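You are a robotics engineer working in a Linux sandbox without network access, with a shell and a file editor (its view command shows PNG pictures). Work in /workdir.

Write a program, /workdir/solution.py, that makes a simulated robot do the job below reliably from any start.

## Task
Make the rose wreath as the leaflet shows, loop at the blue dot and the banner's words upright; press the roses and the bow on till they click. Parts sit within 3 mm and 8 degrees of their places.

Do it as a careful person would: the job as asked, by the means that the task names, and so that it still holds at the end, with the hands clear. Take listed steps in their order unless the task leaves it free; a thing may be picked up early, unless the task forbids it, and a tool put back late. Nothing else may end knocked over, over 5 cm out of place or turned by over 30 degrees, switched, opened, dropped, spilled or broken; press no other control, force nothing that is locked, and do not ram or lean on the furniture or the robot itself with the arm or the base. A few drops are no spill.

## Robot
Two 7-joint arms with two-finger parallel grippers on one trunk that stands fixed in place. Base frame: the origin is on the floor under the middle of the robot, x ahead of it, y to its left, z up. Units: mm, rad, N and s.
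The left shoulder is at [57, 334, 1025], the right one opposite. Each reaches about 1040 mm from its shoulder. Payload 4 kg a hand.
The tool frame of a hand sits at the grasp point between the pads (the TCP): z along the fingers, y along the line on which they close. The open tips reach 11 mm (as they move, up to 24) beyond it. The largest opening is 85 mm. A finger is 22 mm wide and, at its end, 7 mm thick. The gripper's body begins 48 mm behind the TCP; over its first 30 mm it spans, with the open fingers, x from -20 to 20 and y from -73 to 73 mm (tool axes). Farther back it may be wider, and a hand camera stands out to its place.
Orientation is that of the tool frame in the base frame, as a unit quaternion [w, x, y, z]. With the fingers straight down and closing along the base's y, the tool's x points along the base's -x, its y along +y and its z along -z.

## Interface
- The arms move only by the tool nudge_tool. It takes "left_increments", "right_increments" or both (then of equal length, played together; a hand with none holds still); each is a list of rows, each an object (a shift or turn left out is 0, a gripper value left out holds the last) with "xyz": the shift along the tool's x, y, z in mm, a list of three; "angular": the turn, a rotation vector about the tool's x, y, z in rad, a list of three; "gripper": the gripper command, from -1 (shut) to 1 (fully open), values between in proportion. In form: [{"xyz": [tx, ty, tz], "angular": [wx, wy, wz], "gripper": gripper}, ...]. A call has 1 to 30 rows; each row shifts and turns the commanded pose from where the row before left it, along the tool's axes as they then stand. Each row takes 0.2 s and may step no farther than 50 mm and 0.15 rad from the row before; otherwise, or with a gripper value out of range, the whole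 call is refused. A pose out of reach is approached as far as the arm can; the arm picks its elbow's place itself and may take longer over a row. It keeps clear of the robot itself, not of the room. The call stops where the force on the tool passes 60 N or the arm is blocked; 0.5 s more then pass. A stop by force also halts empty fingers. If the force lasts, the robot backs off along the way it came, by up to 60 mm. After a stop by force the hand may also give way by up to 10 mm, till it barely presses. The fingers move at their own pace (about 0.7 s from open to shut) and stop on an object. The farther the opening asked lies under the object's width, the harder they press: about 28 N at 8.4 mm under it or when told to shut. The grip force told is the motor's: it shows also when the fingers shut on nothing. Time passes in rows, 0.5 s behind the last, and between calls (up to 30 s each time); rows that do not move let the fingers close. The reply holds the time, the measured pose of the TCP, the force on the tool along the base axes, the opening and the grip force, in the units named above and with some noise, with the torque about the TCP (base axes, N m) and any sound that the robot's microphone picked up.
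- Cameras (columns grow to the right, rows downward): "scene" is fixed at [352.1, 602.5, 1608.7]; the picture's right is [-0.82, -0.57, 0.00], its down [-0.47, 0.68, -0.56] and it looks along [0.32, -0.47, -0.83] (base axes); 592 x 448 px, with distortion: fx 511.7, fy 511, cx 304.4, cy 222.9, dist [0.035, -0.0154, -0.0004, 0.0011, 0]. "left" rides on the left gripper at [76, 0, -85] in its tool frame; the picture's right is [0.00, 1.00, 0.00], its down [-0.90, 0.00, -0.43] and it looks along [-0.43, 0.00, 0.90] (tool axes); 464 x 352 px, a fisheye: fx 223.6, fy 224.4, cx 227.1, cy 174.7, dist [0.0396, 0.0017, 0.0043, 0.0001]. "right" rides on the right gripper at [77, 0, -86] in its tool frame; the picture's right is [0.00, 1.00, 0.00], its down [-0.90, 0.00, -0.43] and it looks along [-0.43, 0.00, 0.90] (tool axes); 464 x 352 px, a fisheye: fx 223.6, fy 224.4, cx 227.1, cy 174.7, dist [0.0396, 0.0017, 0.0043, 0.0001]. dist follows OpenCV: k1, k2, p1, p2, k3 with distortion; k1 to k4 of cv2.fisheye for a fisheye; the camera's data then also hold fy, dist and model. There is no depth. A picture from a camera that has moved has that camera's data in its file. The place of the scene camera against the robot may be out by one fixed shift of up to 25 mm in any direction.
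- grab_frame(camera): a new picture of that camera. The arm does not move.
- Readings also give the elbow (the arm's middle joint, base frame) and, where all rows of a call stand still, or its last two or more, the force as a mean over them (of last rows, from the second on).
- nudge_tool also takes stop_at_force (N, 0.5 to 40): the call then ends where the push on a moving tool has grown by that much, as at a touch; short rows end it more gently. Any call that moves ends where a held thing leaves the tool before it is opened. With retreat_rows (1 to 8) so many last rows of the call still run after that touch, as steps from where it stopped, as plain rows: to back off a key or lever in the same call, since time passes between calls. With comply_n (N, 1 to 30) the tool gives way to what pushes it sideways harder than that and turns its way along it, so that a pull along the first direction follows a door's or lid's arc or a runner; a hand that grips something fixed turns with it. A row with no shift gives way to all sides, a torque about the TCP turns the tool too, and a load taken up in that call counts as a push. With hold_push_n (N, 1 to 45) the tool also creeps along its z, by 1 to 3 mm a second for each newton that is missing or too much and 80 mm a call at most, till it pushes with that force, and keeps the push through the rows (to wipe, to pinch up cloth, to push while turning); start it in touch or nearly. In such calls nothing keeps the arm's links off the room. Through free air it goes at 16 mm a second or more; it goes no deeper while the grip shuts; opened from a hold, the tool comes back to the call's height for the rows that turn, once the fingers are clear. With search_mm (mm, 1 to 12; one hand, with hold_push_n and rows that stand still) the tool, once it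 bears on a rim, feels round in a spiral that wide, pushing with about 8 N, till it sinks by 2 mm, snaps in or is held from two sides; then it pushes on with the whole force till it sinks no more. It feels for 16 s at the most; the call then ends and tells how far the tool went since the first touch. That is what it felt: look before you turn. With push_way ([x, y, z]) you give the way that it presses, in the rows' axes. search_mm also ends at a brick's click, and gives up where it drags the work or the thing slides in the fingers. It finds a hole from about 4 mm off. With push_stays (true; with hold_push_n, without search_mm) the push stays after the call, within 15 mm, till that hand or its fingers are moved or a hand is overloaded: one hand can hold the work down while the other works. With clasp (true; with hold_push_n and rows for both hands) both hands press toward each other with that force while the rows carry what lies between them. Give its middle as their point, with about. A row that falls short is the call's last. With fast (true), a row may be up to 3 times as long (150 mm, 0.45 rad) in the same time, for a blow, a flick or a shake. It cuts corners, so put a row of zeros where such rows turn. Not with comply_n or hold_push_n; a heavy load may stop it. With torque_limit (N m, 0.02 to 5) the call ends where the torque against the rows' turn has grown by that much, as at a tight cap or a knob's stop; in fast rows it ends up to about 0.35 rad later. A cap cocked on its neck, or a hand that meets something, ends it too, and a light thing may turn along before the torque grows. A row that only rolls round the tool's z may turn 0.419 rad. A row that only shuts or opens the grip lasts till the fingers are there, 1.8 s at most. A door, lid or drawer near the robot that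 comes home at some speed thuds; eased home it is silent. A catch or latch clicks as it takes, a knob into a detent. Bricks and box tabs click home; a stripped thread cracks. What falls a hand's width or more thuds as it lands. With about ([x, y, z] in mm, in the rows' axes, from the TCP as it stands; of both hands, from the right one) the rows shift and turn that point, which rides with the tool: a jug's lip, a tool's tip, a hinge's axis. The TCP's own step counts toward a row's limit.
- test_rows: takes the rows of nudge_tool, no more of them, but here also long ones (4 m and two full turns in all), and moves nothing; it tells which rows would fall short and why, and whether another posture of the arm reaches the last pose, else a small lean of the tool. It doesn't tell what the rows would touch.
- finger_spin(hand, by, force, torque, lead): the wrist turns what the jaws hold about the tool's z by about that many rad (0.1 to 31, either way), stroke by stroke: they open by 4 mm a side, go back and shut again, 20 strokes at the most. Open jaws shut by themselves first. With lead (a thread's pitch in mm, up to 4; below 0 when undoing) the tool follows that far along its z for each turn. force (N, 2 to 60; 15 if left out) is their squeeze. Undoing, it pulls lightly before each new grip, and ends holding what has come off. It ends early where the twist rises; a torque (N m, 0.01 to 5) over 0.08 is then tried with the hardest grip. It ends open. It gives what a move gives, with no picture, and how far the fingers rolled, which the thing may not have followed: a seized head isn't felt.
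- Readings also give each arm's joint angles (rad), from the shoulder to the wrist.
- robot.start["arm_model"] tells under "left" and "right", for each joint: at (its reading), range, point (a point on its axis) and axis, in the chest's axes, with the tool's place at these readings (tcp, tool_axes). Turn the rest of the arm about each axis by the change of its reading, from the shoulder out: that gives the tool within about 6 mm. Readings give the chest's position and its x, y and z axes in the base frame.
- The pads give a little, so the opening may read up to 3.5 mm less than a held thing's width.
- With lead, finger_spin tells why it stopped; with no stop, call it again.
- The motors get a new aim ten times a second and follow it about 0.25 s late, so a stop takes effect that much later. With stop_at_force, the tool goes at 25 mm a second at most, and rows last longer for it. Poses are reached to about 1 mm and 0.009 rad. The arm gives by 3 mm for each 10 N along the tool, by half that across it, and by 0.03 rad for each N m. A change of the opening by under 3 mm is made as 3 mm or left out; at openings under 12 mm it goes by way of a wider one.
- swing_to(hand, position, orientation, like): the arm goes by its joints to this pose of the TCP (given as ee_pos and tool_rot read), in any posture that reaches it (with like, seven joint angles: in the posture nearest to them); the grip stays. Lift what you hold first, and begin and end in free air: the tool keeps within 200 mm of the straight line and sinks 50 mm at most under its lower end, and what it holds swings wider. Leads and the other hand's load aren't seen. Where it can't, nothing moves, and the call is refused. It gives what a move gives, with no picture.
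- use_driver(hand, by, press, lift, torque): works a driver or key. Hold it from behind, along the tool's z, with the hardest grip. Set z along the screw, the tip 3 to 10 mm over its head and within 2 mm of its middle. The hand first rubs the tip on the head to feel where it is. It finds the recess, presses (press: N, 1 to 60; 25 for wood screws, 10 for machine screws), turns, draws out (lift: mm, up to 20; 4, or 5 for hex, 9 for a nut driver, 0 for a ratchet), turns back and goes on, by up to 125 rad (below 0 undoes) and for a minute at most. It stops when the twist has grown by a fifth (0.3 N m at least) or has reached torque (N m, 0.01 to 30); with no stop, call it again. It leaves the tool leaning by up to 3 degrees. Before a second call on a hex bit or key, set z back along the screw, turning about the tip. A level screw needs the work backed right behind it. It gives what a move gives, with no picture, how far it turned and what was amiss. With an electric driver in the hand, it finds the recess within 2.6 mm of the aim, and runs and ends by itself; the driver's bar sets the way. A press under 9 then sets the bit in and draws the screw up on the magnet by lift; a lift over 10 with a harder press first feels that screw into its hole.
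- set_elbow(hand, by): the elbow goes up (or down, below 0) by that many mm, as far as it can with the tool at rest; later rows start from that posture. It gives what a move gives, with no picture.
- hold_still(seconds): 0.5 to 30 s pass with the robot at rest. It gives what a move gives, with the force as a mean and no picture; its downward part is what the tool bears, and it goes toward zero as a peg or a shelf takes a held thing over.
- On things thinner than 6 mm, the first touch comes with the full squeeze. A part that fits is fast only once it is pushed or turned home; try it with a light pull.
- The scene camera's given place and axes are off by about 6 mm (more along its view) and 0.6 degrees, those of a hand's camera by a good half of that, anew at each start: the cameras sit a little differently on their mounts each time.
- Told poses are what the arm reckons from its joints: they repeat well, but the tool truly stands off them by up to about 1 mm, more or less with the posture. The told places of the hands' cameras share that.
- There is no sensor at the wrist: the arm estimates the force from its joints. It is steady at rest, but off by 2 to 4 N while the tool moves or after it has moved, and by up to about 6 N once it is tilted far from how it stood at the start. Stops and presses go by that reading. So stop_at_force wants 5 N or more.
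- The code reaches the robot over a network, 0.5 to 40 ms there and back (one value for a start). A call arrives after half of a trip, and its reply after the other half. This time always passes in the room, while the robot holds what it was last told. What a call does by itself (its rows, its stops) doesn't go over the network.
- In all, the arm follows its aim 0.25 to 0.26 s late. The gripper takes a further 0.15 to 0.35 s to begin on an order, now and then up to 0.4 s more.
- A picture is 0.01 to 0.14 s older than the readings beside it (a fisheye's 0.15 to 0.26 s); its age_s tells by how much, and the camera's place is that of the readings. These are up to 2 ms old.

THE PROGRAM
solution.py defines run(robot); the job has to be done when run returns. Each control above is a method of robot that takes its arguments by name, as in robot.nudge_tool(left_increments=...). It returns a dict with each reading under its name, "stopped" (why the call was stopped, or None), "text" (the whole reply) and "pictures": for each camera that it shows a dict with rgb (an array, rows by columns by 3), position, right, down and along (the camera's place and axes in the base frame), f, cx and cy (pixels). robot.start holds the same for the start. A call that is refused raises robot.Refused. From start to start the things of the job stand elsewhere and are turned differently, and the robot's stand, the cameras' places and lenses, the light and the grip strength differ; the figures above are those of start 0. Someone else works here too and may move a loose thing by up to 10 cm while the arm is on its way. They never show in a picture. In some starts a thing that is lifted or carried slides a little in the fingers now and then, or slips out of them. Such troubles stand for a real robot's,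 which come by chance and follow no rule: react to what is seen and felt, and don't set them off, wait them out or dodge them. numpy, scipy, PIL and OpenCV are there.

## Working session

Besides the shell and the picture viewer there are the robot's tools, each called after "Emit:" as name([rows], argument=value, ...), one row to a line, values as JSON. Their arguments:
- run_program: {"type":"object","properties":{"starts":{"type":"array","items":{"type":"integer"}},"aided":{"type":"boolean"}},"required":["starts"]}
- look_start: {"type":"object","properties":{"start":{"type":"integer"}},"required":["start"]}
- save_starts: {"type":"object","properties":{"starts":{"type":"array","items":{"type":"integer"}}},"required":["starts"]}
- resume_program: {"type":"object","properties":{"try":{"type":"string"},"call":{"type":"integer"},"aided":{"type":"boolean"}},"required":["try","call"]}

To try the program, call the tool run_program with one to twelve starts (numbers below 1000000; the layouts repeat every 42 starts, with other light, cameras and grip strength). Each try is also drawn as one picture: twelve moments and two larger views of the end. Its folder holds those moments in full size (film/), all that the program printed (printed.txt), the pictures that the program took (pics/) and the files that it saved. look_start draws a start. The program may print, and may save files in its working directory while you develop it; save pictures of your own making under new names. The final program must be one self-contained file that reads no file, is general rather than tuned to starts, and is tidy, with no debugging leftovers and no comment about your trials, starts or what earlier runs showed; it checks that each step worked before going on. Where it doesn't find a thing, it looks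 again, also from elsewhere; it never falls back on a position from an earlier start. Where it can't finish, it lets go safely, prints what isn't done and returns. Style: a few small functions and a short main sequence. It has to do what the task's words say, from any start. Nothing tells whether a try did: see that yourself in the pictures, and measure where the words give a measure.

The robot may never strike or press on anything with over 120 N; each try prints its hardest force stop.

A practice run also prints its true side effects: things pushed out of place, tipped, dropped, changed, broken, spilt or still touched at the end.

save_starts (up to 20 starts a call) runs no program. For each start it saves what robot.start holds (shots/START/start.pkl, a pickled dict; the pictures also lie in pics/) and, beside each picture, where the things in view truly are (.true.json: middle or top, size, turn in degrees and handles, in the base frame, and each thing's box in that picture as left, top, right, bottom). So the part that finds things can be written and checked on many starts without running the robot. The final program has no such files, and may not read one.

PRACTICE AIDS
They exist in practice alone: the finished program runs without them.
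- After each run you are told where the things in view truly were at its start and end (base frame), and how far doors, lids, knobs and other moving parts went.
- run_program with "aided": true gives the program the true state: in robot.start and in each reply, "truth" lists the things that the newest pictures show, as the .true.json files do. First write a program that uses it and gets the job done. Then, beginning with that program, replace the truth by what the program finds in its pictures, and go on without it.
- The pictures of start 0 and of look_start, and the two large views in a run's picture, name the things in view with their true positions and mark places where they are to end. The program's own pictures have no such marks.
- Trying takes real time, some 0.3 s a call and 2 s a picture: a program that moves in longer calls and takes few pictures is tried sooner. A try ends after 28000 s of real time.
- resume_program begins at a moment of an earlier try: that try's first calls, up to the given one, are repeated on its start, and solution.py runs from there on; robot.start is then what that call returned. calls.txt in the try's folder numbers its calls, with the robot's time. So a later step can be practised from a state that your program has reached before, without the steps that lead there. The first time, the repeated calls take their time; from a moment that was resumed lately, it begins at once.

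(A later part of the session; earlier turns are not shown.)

```bash
cd /workdir; cat p/3_kinds.py p/4_fit.py p/5_hoop.py
```

```text
# ---------------------------------------------------------------- the parts

class Kind:
    """A sort of part. Its frame has the origin under its hole, z up and y along the line on which the fingers close.

    pieces: convex point sets, each with the index of its colour (None for a hole)
    period: the turn after which it looks the same; headings: the turns at which it can be held or put on
    contact, depth: how high it is held and how far the finger tips go past that
    gap, squeeze: the opening to come down with, and the widest and narrowest one to close to
    give: a tilt and a lean of the hand against the part that are still comfortable
    spots: where else it can be pinched, along its y or z, to be moved or stood up; stand: what it is laid out on
    seat, twist: its height on the wreath and its turn from the peg's radius; top: where it is pressed, if it clicks
    """

    def __init__(self, name, colours, pieces, *, period, headings, contact, depth, gap, squeeze, give, seat, twist,
                 spots=(), stand=(), top=None):
        self.name, self.colours, self.period, self.headings = name, colours, period, headings
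        self.contact, self.depth, self.gap, self.squeeze, self.give = contact * UP, depth, gap, squeeze, give
        self.seat, self.twist, self.spots, self.stand, self.top = seat, twist, spots, stand, top
        self.points = np.concatenate([points for points, _ in pieces])
        self.middle = (self.points.min(0) + self.points.max(0)) / 2
        ends = np.cumsum([0] + [len(points) for points, _ in pieces])
        self.spans = [(slice(a, b), index) for a, b, (_, index) in zip(ends, ends[1:], pieces)]

    def footprint(self, heading, step):
        """The part seen from above, on a grid of that step."""
        half = int(np.abs(self.points).max() / step) + 6
        image = np.zeros((2 * half + 1,) * 2, np.uint8)
        for span, index in self.spans:
            if index == 0:
                fill(image, carry(turn('z', heading), self.points[span])[:, 1::-1] / step + half, 1)
        return image


def banner_pieces():
    strips = [(box((x, x + 20.5), (-14, 14), (0, 3)), 0) for x in np.arange(-102.5, 102, 20.5)]
    return strips + [(lathe((3.5, 1.5)) + (x, 0, 0), None) for x in (-90.6, 90.6)]


def loop_pieces():
    ring = [np.array([r * unit(a + b) + (32.6, 0, z) for b in (0, 30) for r in (8, 13.1) for z in (.7, 2.7)]) for a in range(0, 360, 30)]
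    return [(points, 0) for points in [lathe((7.7, 0), (7.7, 10.6)), box((6, 22), (-5, 5), (.7, 2.7))] + ring]


def leaf_pieces():
    blade = np.array([(x, side * y, 6.4) for x, y in ((6, 2), (18.4, 10.8), (28.2, 8.7), (40, 0)) for side in (-1, 1)])
    return [(lathe((7.5, 0), (7.5, 7.4)), 0), (blade, 0), (blade * [-1, 1, 1], 0)]


def rose_pieces():
    petal = np.array([r * unit(a) + 26.1 * UP for r, a in ((10, 0), (24.5, 9), (24.5, -9), (21.9, 28), (21.9, -28))] + [(9, 0, 12)])
    bloom = [lathe((13.5, 10.3), (20.5, 26), (19.5, 28.5), (11.6, 33.1))] + [carry(turn('z', a), petal) for a in range(0, 360, 72)]
    return [(lathe((6.8, 0), (6.8, 10.3)), 1)] + [(points, 0) for points in bloom]


def bow_pieces():
    t = np.linspace(0, np.pi, 9)
    edge = np.c_[29.6 * np.sin(t), 4.5 + 7.1 * np.sin(t), 15.8 + 9.3 * np.sin(2 * t) * np.abs(np.sin(t)) ** 1.2]
    half = [np.r_[edge[i:i + 2], edge[i:i + 2] * [1, -1, 1]] for i in range(8)]
    half.append(carry(turn('z', 23), np.r_[box((-5, 6), (0,), (11.6,)), box((-5, 6), (-34,), (7.7,))]))
    ribbon = half + [points * [-1, 1, 1] for points in half] + [box((-5.6, 5.6), (-7.2, 7.2), (11, 22.6))]
    return [(lathe((6.8, 0), (6.8, 10.3)), 1)] + [(points, 0) for points in ribbon]


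PIN = lathe((6.5, 0), (2.5, 14))
BANNER = Kind('banner', ['paper'], banner_pieces(), period=180, headings=[0], contact=1.5, depth=6, gap=45, squeeze=[26],
              give=(14, 3), seat=760, twist=-90, stand=box((-49, -41, 41, 49), range(-20, 21, 10), (0,)))
LOOP = Kind('loop', ['blue'], loop_pieces(), period=360, headings=[0], contact=6.5, depth=4.5, gap=30, squeeze=[0],
            give=(14, 3), seat=760, twist=0, spots=[(0, 0, 5), (32, 0, 2)], stand=np.r_[PIN, box((29, 36), (-16, 0, 16), (0,))])
LEAF = Kind('leaf pair', ['green'], leaf_pieces(), period=180, headings=[0, 180], contact=4.5, depth=3.5, gap=30, squeeze=[0],
            give=(14, 3), seat=763, twist=20, spots=[(0, 0, 4), (22, 0, 6), (-22, 0, 6)], stand=PIN)
BOW = Kind('bow', ['blue', 'green'], bow_pieces(), period=360, headings=[0], contact=18, depth=5, gap=34, squeeze=[20, 12],
           give=(12, 5), seat=772, twist=-90, spots=[(0, 0, 11)], top=25)
WHITE, PINK, YELLOW, RED = ROSES = [
    Kind(name + ' rose', [colour, 'green'], rose_pieces(), period=72, headings=range(0, 360, 15), contact=28, depth=16, gap=58,
         squeeze=[42.8, 36], give=(25, 0), seat=772, twist=0, top=35.5)
    for name, colour in (('white', 'white'), ('pink', 'reddish'), ('yellow', 'yellow'), ('red', 'reddish'))]

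# The leaflet's steps; pegs count anticlockwise from the blue dot.
STEPS = ([(BANNER, 0), (LOOP, 0)] + [(LEAF, peg) for peg in range(1, 9)]
         + [(WHITE, 1), (WHITE, 6), (PINK, 2), (PINK, 5), (YELLOW, 3), (YELLOW, 8), (RED, 4), (RED, 7), (BOW, 0)])


# ---------------------------------------------------------------- finding parts in pictures

class Patch:
    """The piece of a picture round a part, to be compared with the part's outline."""

    def __init__(self, view, kind, pose, margin=16):
        self.view, self.kind = view, kind
        uv = view.pixels(carry(pose, kind.points))
        self.low = np.clip(uv.min(0) - margin, 0, np.subtract(view.open.shape[::-1], 24)).astype(int)
        high = np.maximum(uv.max(0) + margin, self.low + 16).astype(int)
        window = np.s_[self.low[1]:high[1], self.low[0]:high[0]]
        self.weight = np.dstack([view.clear(colour)[window] * weight for colour, weight in zip(kind.colours, (1, 1.7))])
        self.seen = np.dstack([view.mask(colour)[window] for colour in kind.colours])

    def drawn(self, pose):
        points = carry(pose, self.kind.points)
        uv = (self.view.pixels(points) - self.low) * 3 + 1
        distance = np.linalg.norm(points - self.view.at, axis=1)
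        image = np.zeros(np.multiply(self.seen.shape, (3, 3, 1)), np.uint8)
        for span, index in sorted(self.kind.spans, key=lambda piece: 0 if piece[1] is None else -distance[piece[0]].mean()):
            fill(image, uv[span], (255 * (index == 0), 255 * (index == 1)))
        small = cv2.resize(image, self.seen.shape[1::-1], interpolation=cv2.INTER_AREA)
        return cv2.GaussianBlur(np.float32(small) / 255, (0, 0), .8).reshape(self.seen.shape)

    def residual(self, pose, blur):
        return cv2.GaussianBlur((self.drawn(pose) - self.seen) * self.weight, (0, 0), blur).ravel()

    def misfit(self, *poses):
        """How much of the part and its near surroundings disagrees with the picture, as a share of the part."""
        drawn = np.max([self.drawn(pose) for pose in poses], 0)
        near = cv2.dilate(drawn.sum(-1), np.ones((13, 13)))[..., None] > .5
        return ((((drawn - self.seen) * self.weight) ** 2 * near).sum() + 30) / ((drawn * self.weight).sum() + 30)


def fit(kind, views, pose, slack, blurs=(3, 3, 1.5, 1.5, 1.5, .7, .7, .7)):
    """Moves a pose till the part's outline matches the views; slack is how far off it may be, in mm and degrees about its axes."""
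    patches = [Patch(view, kind, pose) for view in views]
    stiffness = 8 / np.square(slack)

    def posed(x):
        return pose @ frame(kind.contact + x[:3], Rotation.from_rotvec(np.radians(x[3:])).as_matrix()) @ frame(-kind.contact)

    def residual(x, blur):
        return np.concatenate([patch.residual(posed(x), blur) for patch in patches])

    x = np.zeros(6)
    for count, blur in enumerate(blurs):
        steps = np.array([.7, .7, .9, 2, 2, 1.5]) * (-1) ** count
        now = residual(x, blur)
        slope = np.array([(residual(x + step, blur) - now) for step in np.diag(steps)]) / steps[:, None]
        x -= np.clip(np.linalg.solve(slope @ slope.T + np.diag(stiffness), slope @ now + stiffness * x), -5 * abs(steps), 5 * abs(steps))
    return posed(x), max(patch.misfit(posed(x)) for patch in patches)


def drift(before, after, pixel):
    """By how many pixels the pattern round a pixel has moved between two pictures, and how alike they are there."""
    def pattern(view, size):
        light = np.log(cv2.getRectSubPix(view.raw.sum(-1), (size, size), tuple(map(float, pixel))) + 20)
        return np.tanh(15 * (cv2.GaussianBlur(light, (0, 0), 1) - cv2.GaussianBlur(light, (0, 0), 2.5)))

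    _, likeness, _, at = cv2.minMaxLoc(cv2.matchTemplate(pattern(after, 65), pattern(before, 45), cv2.TM_CCOEFF_NORMED))
    return apart(at, 10), likeness


def overlay(views, colour, grid):
    """A colour's map on a level grid, taken mostly from the views that look straight down on each place."""
    total, weights = 0, 1e-9
    for view in views:
        weight = view.sample(view.clear(colour), grid) * (100 / np.linalg.norm(grid - view.at, axis=-1)) ** 5
        total, weights = total + weight * view.sample(view.mask(colour), grid), weights + weight
    return np.float32(total / weights)


def sightings(kind, views, centre, reach, step=3.):
    """Rough poses at which the views show something like the part, the likeliest first."""
    grid = level_grid(centre - reach - 110, centre + reach + 110, BOARD + 8 + .6 * kind.contact[2], step)
    seen = overlay(views, kind.colours[0], grid)
    headings = np.arange(0, kind.period, 6 if kind is BANNER else 12)
    scores = []
    for heading in headings:
        inside = kind.footprint(heading, step)
        around = cv2.dilate(inside, np.ones((7, 7))) - inside
        scores.append(cv2.filter2D(seen, -1, inside / inside.sum() - around / around.sum()))
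    score, best = np.max(scores, 0), np.argmax(scores, 0)
    peaks = (score == ndimage.maximum_filter(score, int(50 / step))) & (score > .18) & (np.abs(grid - centre)[..., :2].max(-1) < reach)
    if kind in (PINK, RED):
        peaks &= (cv2.blur(overlay(views, 'deep red', grid), (7, 7)) > .5 * cv2.blur(seen, (7, 7))) == (kind is RED)
    found = []
    for i, j in np.argwhere(peaks)[np.argsort(-score[peaks])]:
        peak = np.zeros_like(seen)
        peak[i, j] = 1
        covered = cv2.dilate(peak, kind.footprint(headings[best[i, j]], step)[::-1, ::-1])
        if seen[covered > 0].mean() > .7 * score[i, j]:  # else it is mostly a part that has been found already
            found.append(frame([*grid[i, j, :2], BOARD + (0 if kind.top else 8)]) @ turn('z', headings[best[i, j]]))
            seen *= 1 - cv2.dilate(covered, disc(5))
    return found


def identify(kind, views, pose):
    """Tries a part in all orientations about a rough pose; gives the pose that suits the views best, and its misfit."""
    pose, _ = fit(kind, views, pose, (10, 10, 20, 6, 6, 20), (5, 4, 4, 3, 3, 2))
    patches = [Patch(view, kind, pose, 40) for view in views]
    guesses = [frame(carry(pose, kind.middle), axes) @ frame(-kind.middle) for axes in Rotation.random(900, 0).as_matrix()]
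    guesses.sort(key=lambda guess: sum(np.square(patch.residual(guess, 4)).sum() for patch in patches))
    guesses[14:] = [pose, pose @ frame(kind.middle) @ turn('x', 180) @ frame(-kind.middle)]
    tries = [fit(kind, views, guess, (8, 8, 8, 20, 20, 20), (4, 3, 3, 2, 2, 1.5, 1.5)) for guess in guesses]
    note('tries', *sorted({(round(float(m), 3), int(slant_of(p))) for p, m in tries})[:8])
    return min(tries, key=lambda found: found[1] + slant_of(found[0]) / 20000)


def untangle(kind, views, pose):
    """Explains what shows about a pose as two parts lying across each other; gives their poses, the upper first, and the misfit."""
    level = frame(pose[:3, 3]) @ turn('z', heading_of(pose[:3, 0]))
    guesses = [level @ frame([x, y, 0]) @ turn('z', by) for x, y, by in product(range(-48, 49, 6), range(-30, 31, 5), range(0, 180, 12))]
    patch = Patch(views[0], kind, pose, 70)
    seen = (patch.seen * patch.weight)[::2, ::2].ravel()
    drawn = np.array([(patch.drawn(guess) * patch.weight)[::2, ::2].ravel() for guess in guesses])
    inside = np.argsort(drawn @ (1 - seen) / (drawn.sum(1) + 1))[:150]
    errors = [np.square(np.maximum(drawn[index], drawn[inside]) - seen).sum(1) for index in inside]
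    pair = [guesses[inside[index]] for index in np.unravel_index(np.argmin(errors), np.shape(errors))]
    for _ in range(6):
        rest = [deepcopy(view).disregard(kind, pair[0]) for view in views]
        pair = [fit(kind, rest, pair[1], (5, 5, 6, 8, 8, 10), (3, 2, 1.5, 1.5))[0], pair[0]]
    return sorted(pair, key=lambda part: -part[2, 3]), max(Patch(view, kind, pose, 70).misfit(*pair) for view in views)


# ---------------------------------------------------------------- the hoop and the room round it

def hoop_pose(x):
    return frame([x[0], x[1], 0]) @ turn('z', x[2])


def place_of(hoop, kind, peg):
    """Where a part belongs on the wreath."""
    radius = PEG_CIRCLE * np.cos(np.radians(80)) if kind is BANNER else PEG_CIRCLE
    return hoop_pose(hoop) @ turn('z', 40 * peg) @ frame([radius, 0, kind.seat]) @ turn('z', kind.twist)


def spot_hoop(views):
    """Rough place of the hoop: where an outer and an inner circle of edges lie, turned to where the band is bluest."""
    grid = level_grid((330, -420), (980, 420), HOOP_TOP - 2, 3.)
    k = level_grid((-126, -126), (127, 127), 0, 3.)
    r = apart(k, 0) + 1e-6
    ring = np.exp(-(r - HOOP_OUT) ** 2 / 18) / HOOP_OUT - np.exp(-(r - HOOP_IN) ** 2 / 18) / HOOP_IN
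    ring /= np.abs(ring).sum()
    score = 0
    for view in views:
        gx, gy = np.gradient(cv2.GaussianBlur(np.log(view.sample(view.raw, grid)[..., 2] + 10), (0, 0), 1))
        size = np.hypot(gx, gy) + .03
        score = score + cv2.filter2D(gx / size, -1, ring * k[..., 0] / r) + cv2.filter2D(gy / size, -1, ring * k[..., 1] / r)
    centre = grid[np.unravel_index(score.argmax(), score.shape)]
    band = centre + np.linspace(82, 102, 6)[:, None, None] * unit(np.arange(360.))
    blueness = 0
    for view in views:
        red, _, blue = np.moveaxis(view.sample(view.raw, band) + 10, -1, 0)
        blueness = blueness + (view.sample(view.open, band) * np.maximum(0, np.log(blue / red))).mean(0)
    return np.r_[centre[:2], ndimage.gaussian_filter1d(blueness, 5, mode='wrap').argmax()], score.max() / len(views)


def hoop_circles(hoop):
    centre = np.r_[hoop[:2], HOOP_TOP]
    return (centre, HOOP_OUT), (centre, HOOP_IN), (centre + (PEG_CIRCLE + .7) * unit(hoop[2]), DOT)


def edge_pixels(view, centre, radius, reach):
    """Pixels on the outline of the hoop or of the blue dot, near where it is expected; their heights; and pixels per mm there."""
    out = unit(np.arange(0, 360, 6 if radius == DOT else 2))
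    rim = centre + radius * out
    out = -out if radius == HOOP_IN else out
    if radius != DOT:
        rim[((view.at - rim) * out).sum(1) > 0, 2] = TABLE
    steps = np.arange(-reach - 2, reach + 2.1, .25)
    along = np.cross(out, UP)[:, None, None] * np.linspace(-1, 1, 5)[:, None, None] * min(1.5, radius / 15)
    colour = view.sample(view.rgb, rim[:, None, None] + out[:, None, None] * steps[:, None] + along).mean(1) + 3
    red, green, blue = np.moveaxis(colour, -1, 0)
    level = (red - blue) / colour.sum(-1) if radius == DOT else blue / blue.mean(1, keepdims=True)
    slope = ndimage.gaussian_filter1d(level, 2, axis=1, order=1)
    row, peak = np.arange(len(out)), slope[:, 8:-8].argmax(1) + 8
    a, b, c = (slope[row, peak + i] for i in (-1, 0, 1))
    found = rim + out * (steps[peak] + .25 * np.clip(.5 * (a - c) / (a - 2 * b + c - 1e-9), -1, 1))[:, None]
    inside, outside = (np.log(colour[row, peak + i] / green[row, peak + i, None]) for i in (-8, 8))
    good = (b > .01) & (b >= np.maximum(a, c)) & (view.sample(view.bare, found) > .9)
    if radius == DOT:
        good &= (inside[:, 2] > inside[:, 0]) & (outside[:, 0] > outside[:, 2])
    else:
        good &= (abs(inside[:, 0] - .2) < .15) & (outside[:, 2] > inside[:, 2] + .08) & (outside[:, 2] < -.12)
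    found -= .7 * out * (found[:, 2:] == TABLE)  # the width of the shadow at the foot
    pixels = view.pixels(found)
    return pixels[good], found[good, 2:], apart(view.pixels(found + out), pixels)[good]


def fit_hoop(views, hoop, reaches, calibrate=False):
    """Fits the hoop's x, y and turn to its edges, and with calibrate also the camera's mount. Tells how many edge points agree."""
    x = np.r_[hoop, np.zeros(6 * calibrate)]
    slack = np.array([5, 5, 1, 6, 6, 6, 1.5, 1.5, 1.5])[:len(x)]

    def gaps(x):
        seen = [view.mount(x[3:]) if calibrate else view for view in views]
        return np.concatenate([(apart(view.on_level(pixels, z), centre) - radius) * scale for view, found in zip(seen, edges)
                               for (pixels, z, scale), (centre, radius) in zip(found, hoop_circles(x))])

    for reach in reaches:
        edges = [[edge_pixels(view, *circle, reach) for circle in hoop_circles(x)] for view in views]
        before = np.r_[x[:3], np.zeros(6 * calibrate)]
        x = least_squares(lambda x: np.r_[gaps(x), (x - before) / slack], x, loss='soft_l1', f_scale=.5).x
        agreeing = (abs(gaps(x)) < .8).sum()
    return x, agreeing


def spot_peg(view, tip, ground, base):
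    """Where the tip of a free peg shows, near where it is expected; None if it does not.

    The peg rises from that height, out of a pale or blue disc of radius base, or else out of a collar or the banner.
    """
    grid = level_grid(tip - 30, tip + 30, PEG_TOP, .25)
    k = level_grid((-22, -22), (22.1, 22.1), 0, .25)
    foot = (view.at - tip) * (PEG_TOP - ground) / (view.at[2] - ground)
    shaft = np.min([apart(k, share * foot) for share in np.linspace(0, 1, 11)], 0) < 3
    red, green, blue = np.moveaxis(np.log(view.sample(view.rgb, grid) + 5), -1, 0)
    if base:
        beyond = apart(k, foot) * (view.at[2] - ground) / (view.at[2] - PEG_TOP) - base
        inside, around = (abs(beyond + 1.5) < 1.5) & ~shaft, (abs(beyond - 1.5) < 1.5) & ~shaft
        image = 2 * blue - 1.4 * red
    else:
        inside, around = shaft, (apart(k, foot) < 6) & ~shaft
        image = np.clip(2 * red - green - blue, -.2, .5) * .7 + .3 * red * (ground > 765)
    score = cv2.filter2D(image, -1, inside / inside.sum() - around / around.sum())
    score[apart(grid, tip) > 9] = 0
    found = grid[np.unravel_index(score.argmax(), score.shape)]
    note('peg', found - tip, score.max(), foot)
    return found if score.max() > (.33 if ground > 765 else .18) else None


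def white_balance(views, hoop):
    """Gains that give the hoop's band its known colour."""
    band = np.r_[hoop[:2], HOOP_TOP] + np.array([80, 105.])[:, None, None] * unit(np.arange(0, 360, 6.))
    colours = np.concatenate([view.sample(view.raw, band)[view.sample(view.open, band) > .9] for view in views]) + 1
    return np.exp([.17, 0, -.41] - np.median(np.log(colours / colours[:, 1:2]), 0))


class Skyline:
    """How high pale things such as the leaflet may stand: lines of sight that end on bare wood vote for free air."""

    LOW, STEP, LEVELS = np.array([150., -850.]), 8., np.arange(TABLE, 1000, 10)

    def __init__(self):
        self.grid = level_grid(self.LOW, (1100, 850), 0, self.STEP)
        self.votes = np.zeros(self.grid.shape[:2] + self.LEVELS.shape)
        self.height = np.where(self.grid[..., 0] < 400, TABLE, 1040.)

    def carve(self, view):
        pale = cv2.blur(view.mask('paper'), (5, 5))
        labels, _ = ndimage.label(opened(np.uint8((pale < .5) & (view.open > 0)), np.ones((21, 21))))
        vote = np.float32(np.where((labels > 0) & (np.bincount(labels.ravel()) > 6000)[labels], 1, -.5 * pale * view.open))
        for level, z in enumerate(self.LEVELS[self.LEVELS < view.at[2] - 40]):
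            self.votes[..., level] += view.sample(vote, self.grid + z * UP)
        free = (self.votes > 0) & (ndimage.minimum_filter1d(self.votes, 7, origin=-3) >= 0) | (self.grid[..., :1] < 400)
        height = np.where(free.any(-1), self.LEVELS[free.argmax(-1)], 1040.)
        # what could not be seen past is taken to rise steeply, like the leaflet
        self.height = np.minimum(height, 795 + 2.75 * self.STEP * ndimage.distance_transform_edt(height > 795))

    def at(self, points):
        index = np.clip(np.round((points[..., :2] - self.LOW) / self.STEP), 0, np.subtract(self.height.shape, 1)).astype(int)
        return self.height[index[..., 0], index[..., 1]]
```

```bash
cd /workdir; cat p/6_arm.py
```

```text
# ---------------------------------------------------------------- the arms

def hand_points(opening):
    """Points on the outside of the hand and its camera, in the tool frame."""
    y, z = opening / 2, tip_reach(opening)
    return np.r_[box((-11, 11), (-y - 8, y + 8), (z,)), box((-11, 11), (-y - 14, y + 14), (z - 20,)),
                 box((-15, 15), (-y - 34, y + 34), (z - 46,)), box((-20, 20), (-58 - y / 3, 58 + y / 3), (-55,)),
                 box((-42, 42), (-35, 35), (-90, -170, -300)), box((60, 100), (-22, 22), (-66,))]


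def clash(tools, opening, obstacles):
    """By how many mm some points reach into the way of the fingers, for each pose of the tool."""
    x, y, z = np.moveaxis((obstacles - tools[:, None, :3, 3]) @ tools[:, :3, :3], -1, 0)
    behind = tip_reach(opening) - z
    return np.min([13 + .1 * behind - abs(x), opening / 2 + 9 + .55 * behind - abs(y), behind + 1], 0).max(1, initial=0)


class Arm:
    def __init__(self, robot, side, skyline):
        self.robot, self.side, self.skyline, self.reply = robot, side, skyline, robot.start
        self.sign = 1 if side == 'left' else -1
        self.error, self.gains = np.zeros(6), np.ones(3)
        self.pose = self.measured()
        self.clicked, self.held, self.taken_from, self.at_grip = False, None, None, None
        self.survey, self.leads, self.board = [], {}, None

    def read(self, name):
        return np.array(self.reply[f'{self.side}_{name}'], float)

    def measured(self):
        return frame(self.read('ee_pos'), Rotation.from_quat(np.roll(self.read('tool_rot'), -1)).as_matrix())

    def wrist(self, pose):
        return pose[..., :3, 3] - 309.5 * pose[..., :3, 2] - SHOULDER[self.side]

    def roll(self, pose):
        """The heading against the arm's own direction, counted so that the last joint works from 25 to 280 degrees."""
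        across = pose[..., :3, 1]
        return (self.sign * (heading_of(across) - 90 - heading_of(self.wrist(pose))) + 27) % 360 - 27

    def heading(self, pose):
        return heading_of(self.wrist(pose)) + self.sign * self.roll(pose)

    def angles(self, pose):
        """The tool's spin, counted the way round that the wrist allows, and its slant about the base's x and y; in degrees."""
        slant = Rotation.align_vectors(-pose[:3, 2], UP)[0]
        spin = heading_of(slant.inv().apply(-pose[:3, 0]))
        return np.r_[self.heading(pose) + wrapped(spin - self.heading(pose)), slant.as_rotvec(degrees=True)[:2]]

    def strain(self, poses, opening, others=(), own=None):
        """How awkward poses are, for reach and for what stands round them; over about 10 is not to be tried."""
        reach = np.linalg.norm(self.wrist(poses) + 30 * UP, axis=-1)
        cost = np.maximum(0, reach - 700) ** 2 / 60 + np.maximum(0, 400 - reach) / 10
        cost += np.maximum(0, abs(self.roll(poses) - 152) - 120) ** 2 / 15 + (slant_of(poses) - 180) ** 2 / 500
        points = carry(poses, hand_points(opening))
        ground = self.skyline.at(points) + 4
        if own is not None:
            ground[apart(points, own) < 42] = TABLE
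        for other in others:
            ground = np.maximum(ground, other[2] - 6 * np.maximum(0, apart(points, other) - 25))
        sunk = np.maximum(ground, TABLE + 25) - points[..., 2]
        sunk[..., :8] = np.where(ground > TABLE + 25, sunk, 0)[..., :8]
        return cost + np.minimum(np.maximum(0, sunk).max(-1), 60) / 2

    def play(self, rows, **options):
        for first in range(0, len(rows), 30):
            self.reply = self.robot.nudge_tool(**{self.side + '_increments': rows[first:first + 30]}, **options)
            self.clicked |= 'snap' in str(self.reply.get('heard'))
            if self.reply['stopped'] or 'out of reach' in self.reply['text']:
                self.pose = self.measured()
            if self.reply['stopped']:
                return False
        return True

    def rows(self, pose, step=45.):
        """Rows along a straight line, turning the way round that the wrist allows."""
        first, last = np.r_[self.pose[:3, 3], self.angles(self.pose)], np.r_[pose[:3, 3], self.angles(pose)]
        count = int(max(np.linalg.norm((last - first)[:3]) / step, abs(last - first)[3:].sum() / 8)) + 1
        way = [frame(x[:3], Rotation.from_rotvec([*x[4:], 0], degrees=True).as_matrix()) @ tool_pose([0, 0, 0], x[3])
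               for x in np.linspace(first, last, count + 1)]
        self.pose = pose
        return [{'xyz': step[:3, 3].tolist(), 'angular': Rotation.from_matrix(step[:3, :3]).as_rotvec().tolist()}
                for step in (np.linalg.inv(a) @ b for a, b in zip(way, way[1:]))]

    def go(self, *way, step=45., **options):
        """Goes through poses in free air and makes sure that it got there."""
        if not self.play([row for pose in way for row in self.rows(pose, step)] + [{}, {}], **options):
            raise Trouble(f'the {self.side} arm was stopped: {self.reply["stopped"]}')
        measured = self.measured()
        if np.linalg.norm((measured - way[-1])[:3, 3]) > 5 or angle_between(measured, way[-1]) > 3:
            self.pose = measured
            raise Trouble(f'the {self.side} arm did not get to {way[-1][:3, 3].round()}')
        turned = Rotation.from_matrix(measured[:3, :3] @ self.pose[:3, :3].T).as_rotvec()
        self.pose = frame((.7 * self.pose + .3 * measured)[:3, 3], Rotation.from_rotvec(.3 * turned).as_matrix() @ self.pose[:3, :3])

    def swing(self, pose):
        """Goes to a pose in free air by the joints, into the posture from which the wrist turns farthest."""
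        turned = np.roll(Rotation.from_matrix(pose[:3, :3]).as_quat(), 1)
        try:
            self.reply = self.robot.swing_to(hand=self.side, position=pose[:3, 3].tolist(), orientation=turned.tolist(), like=ELBOW_UP)
            self.pose = self.measured()
        except self.robot.Refused as e:
            note('refused', e)
            pass
        note('swung', self.read('joint angles'))
        self.travel(pose)

    def settle(self, pose):
        """Goes to a pose close by and takes out what the joints leave over."""
        for _ in range(3):
            self.go(pose, step=10)
            if apart(self.read('ee_pos'), pose[:3, 3]) < .4:
                break
            self.pose = frame(self.read('ee_pos'), self.pose[:3, :3])

    def travel(self, pose, height=875.):
        """Up, across at a height of the TCP, and down."""
        way = []
        for end in (self.pose, pose):
            if end[2, 3] < height:
                over = raised(end, height - end[2, 3])
                wrist = self.wrist(over)
                way.append(frame(-max(0, np.linalg.norm(wrist) - 722) * unit(heading_of(wrist))) @ over)
        self.go(*way, pose)

    def feel(self, pose, force, step=5.):
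        """Moves gently toward a pose; tells whether it got there without meeting that force."""
        return self.play(self.rows(pose, step) + [{}], stop_at_force=force)

    def grip(self, opening):
        self.play([{'gripper': opening / 42.5 - 1}, {}])

    def pinch(self, opening, least):
        """Feels for a brittle part, each time from wider and a little farther, and grips it firmly only from a light touch."""
        self.grip(opening)
        while self.read('grasp_force') < 4 and opening > least:
            note('pinch', opening, self.read('opening'), self.read('grasp_force'))
            touching = self.read('grasp_force') > .45
            if not touching:
                self.grip(opening + 4)
            opening -= 3.05 if touching else .6
            self.grip(opening)

    def holding(self):
        return self.read('grasp_force') > 2 and self.read('opening') > 3

    def look(self):
        picture = self.robot.grab_frame(camera=self.side)['pictures'][self.side]
        return View(picture, float(self.read('opening'))).correct(self.error, self.gains)

    def look_at(self, target, distance, heading=None, aside=0, ahead=-.17):
        """Takes a picture of a place from above, at about that heading if one is given; None if it is out of reach."""
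        heading = self.heading(self.pose) if heading is None else heading
        eyes = [CAMERA_AT + distance * np.array(way) for way in ((ahead, aside, .985), (-.45, aside, .92), (-.45, aside, 1.15))]
        options = [(tool_pose(target, heading + by, tilt) @ frame(-eye), abs(by) / 60 + 3 * rank)
                   for rank, eye in enumerate(eyes) for by in range(-180, 180, 15) for tilt in (0, 10, 20, 30)]
        poses, costs = map(np.array, zip(*options))
        costs += self.strain(poses, self.read('opening'))
        if costs.min() > 16:
            return None
        self.travel(poses[costs.argmin()])
        view = self.look()
        self.skyline.carve(view)
        return view

    def park(self):
        self.travel(tool_pose([420, 450 * self.sign, 1000], 45 * self.sign), 920)
```

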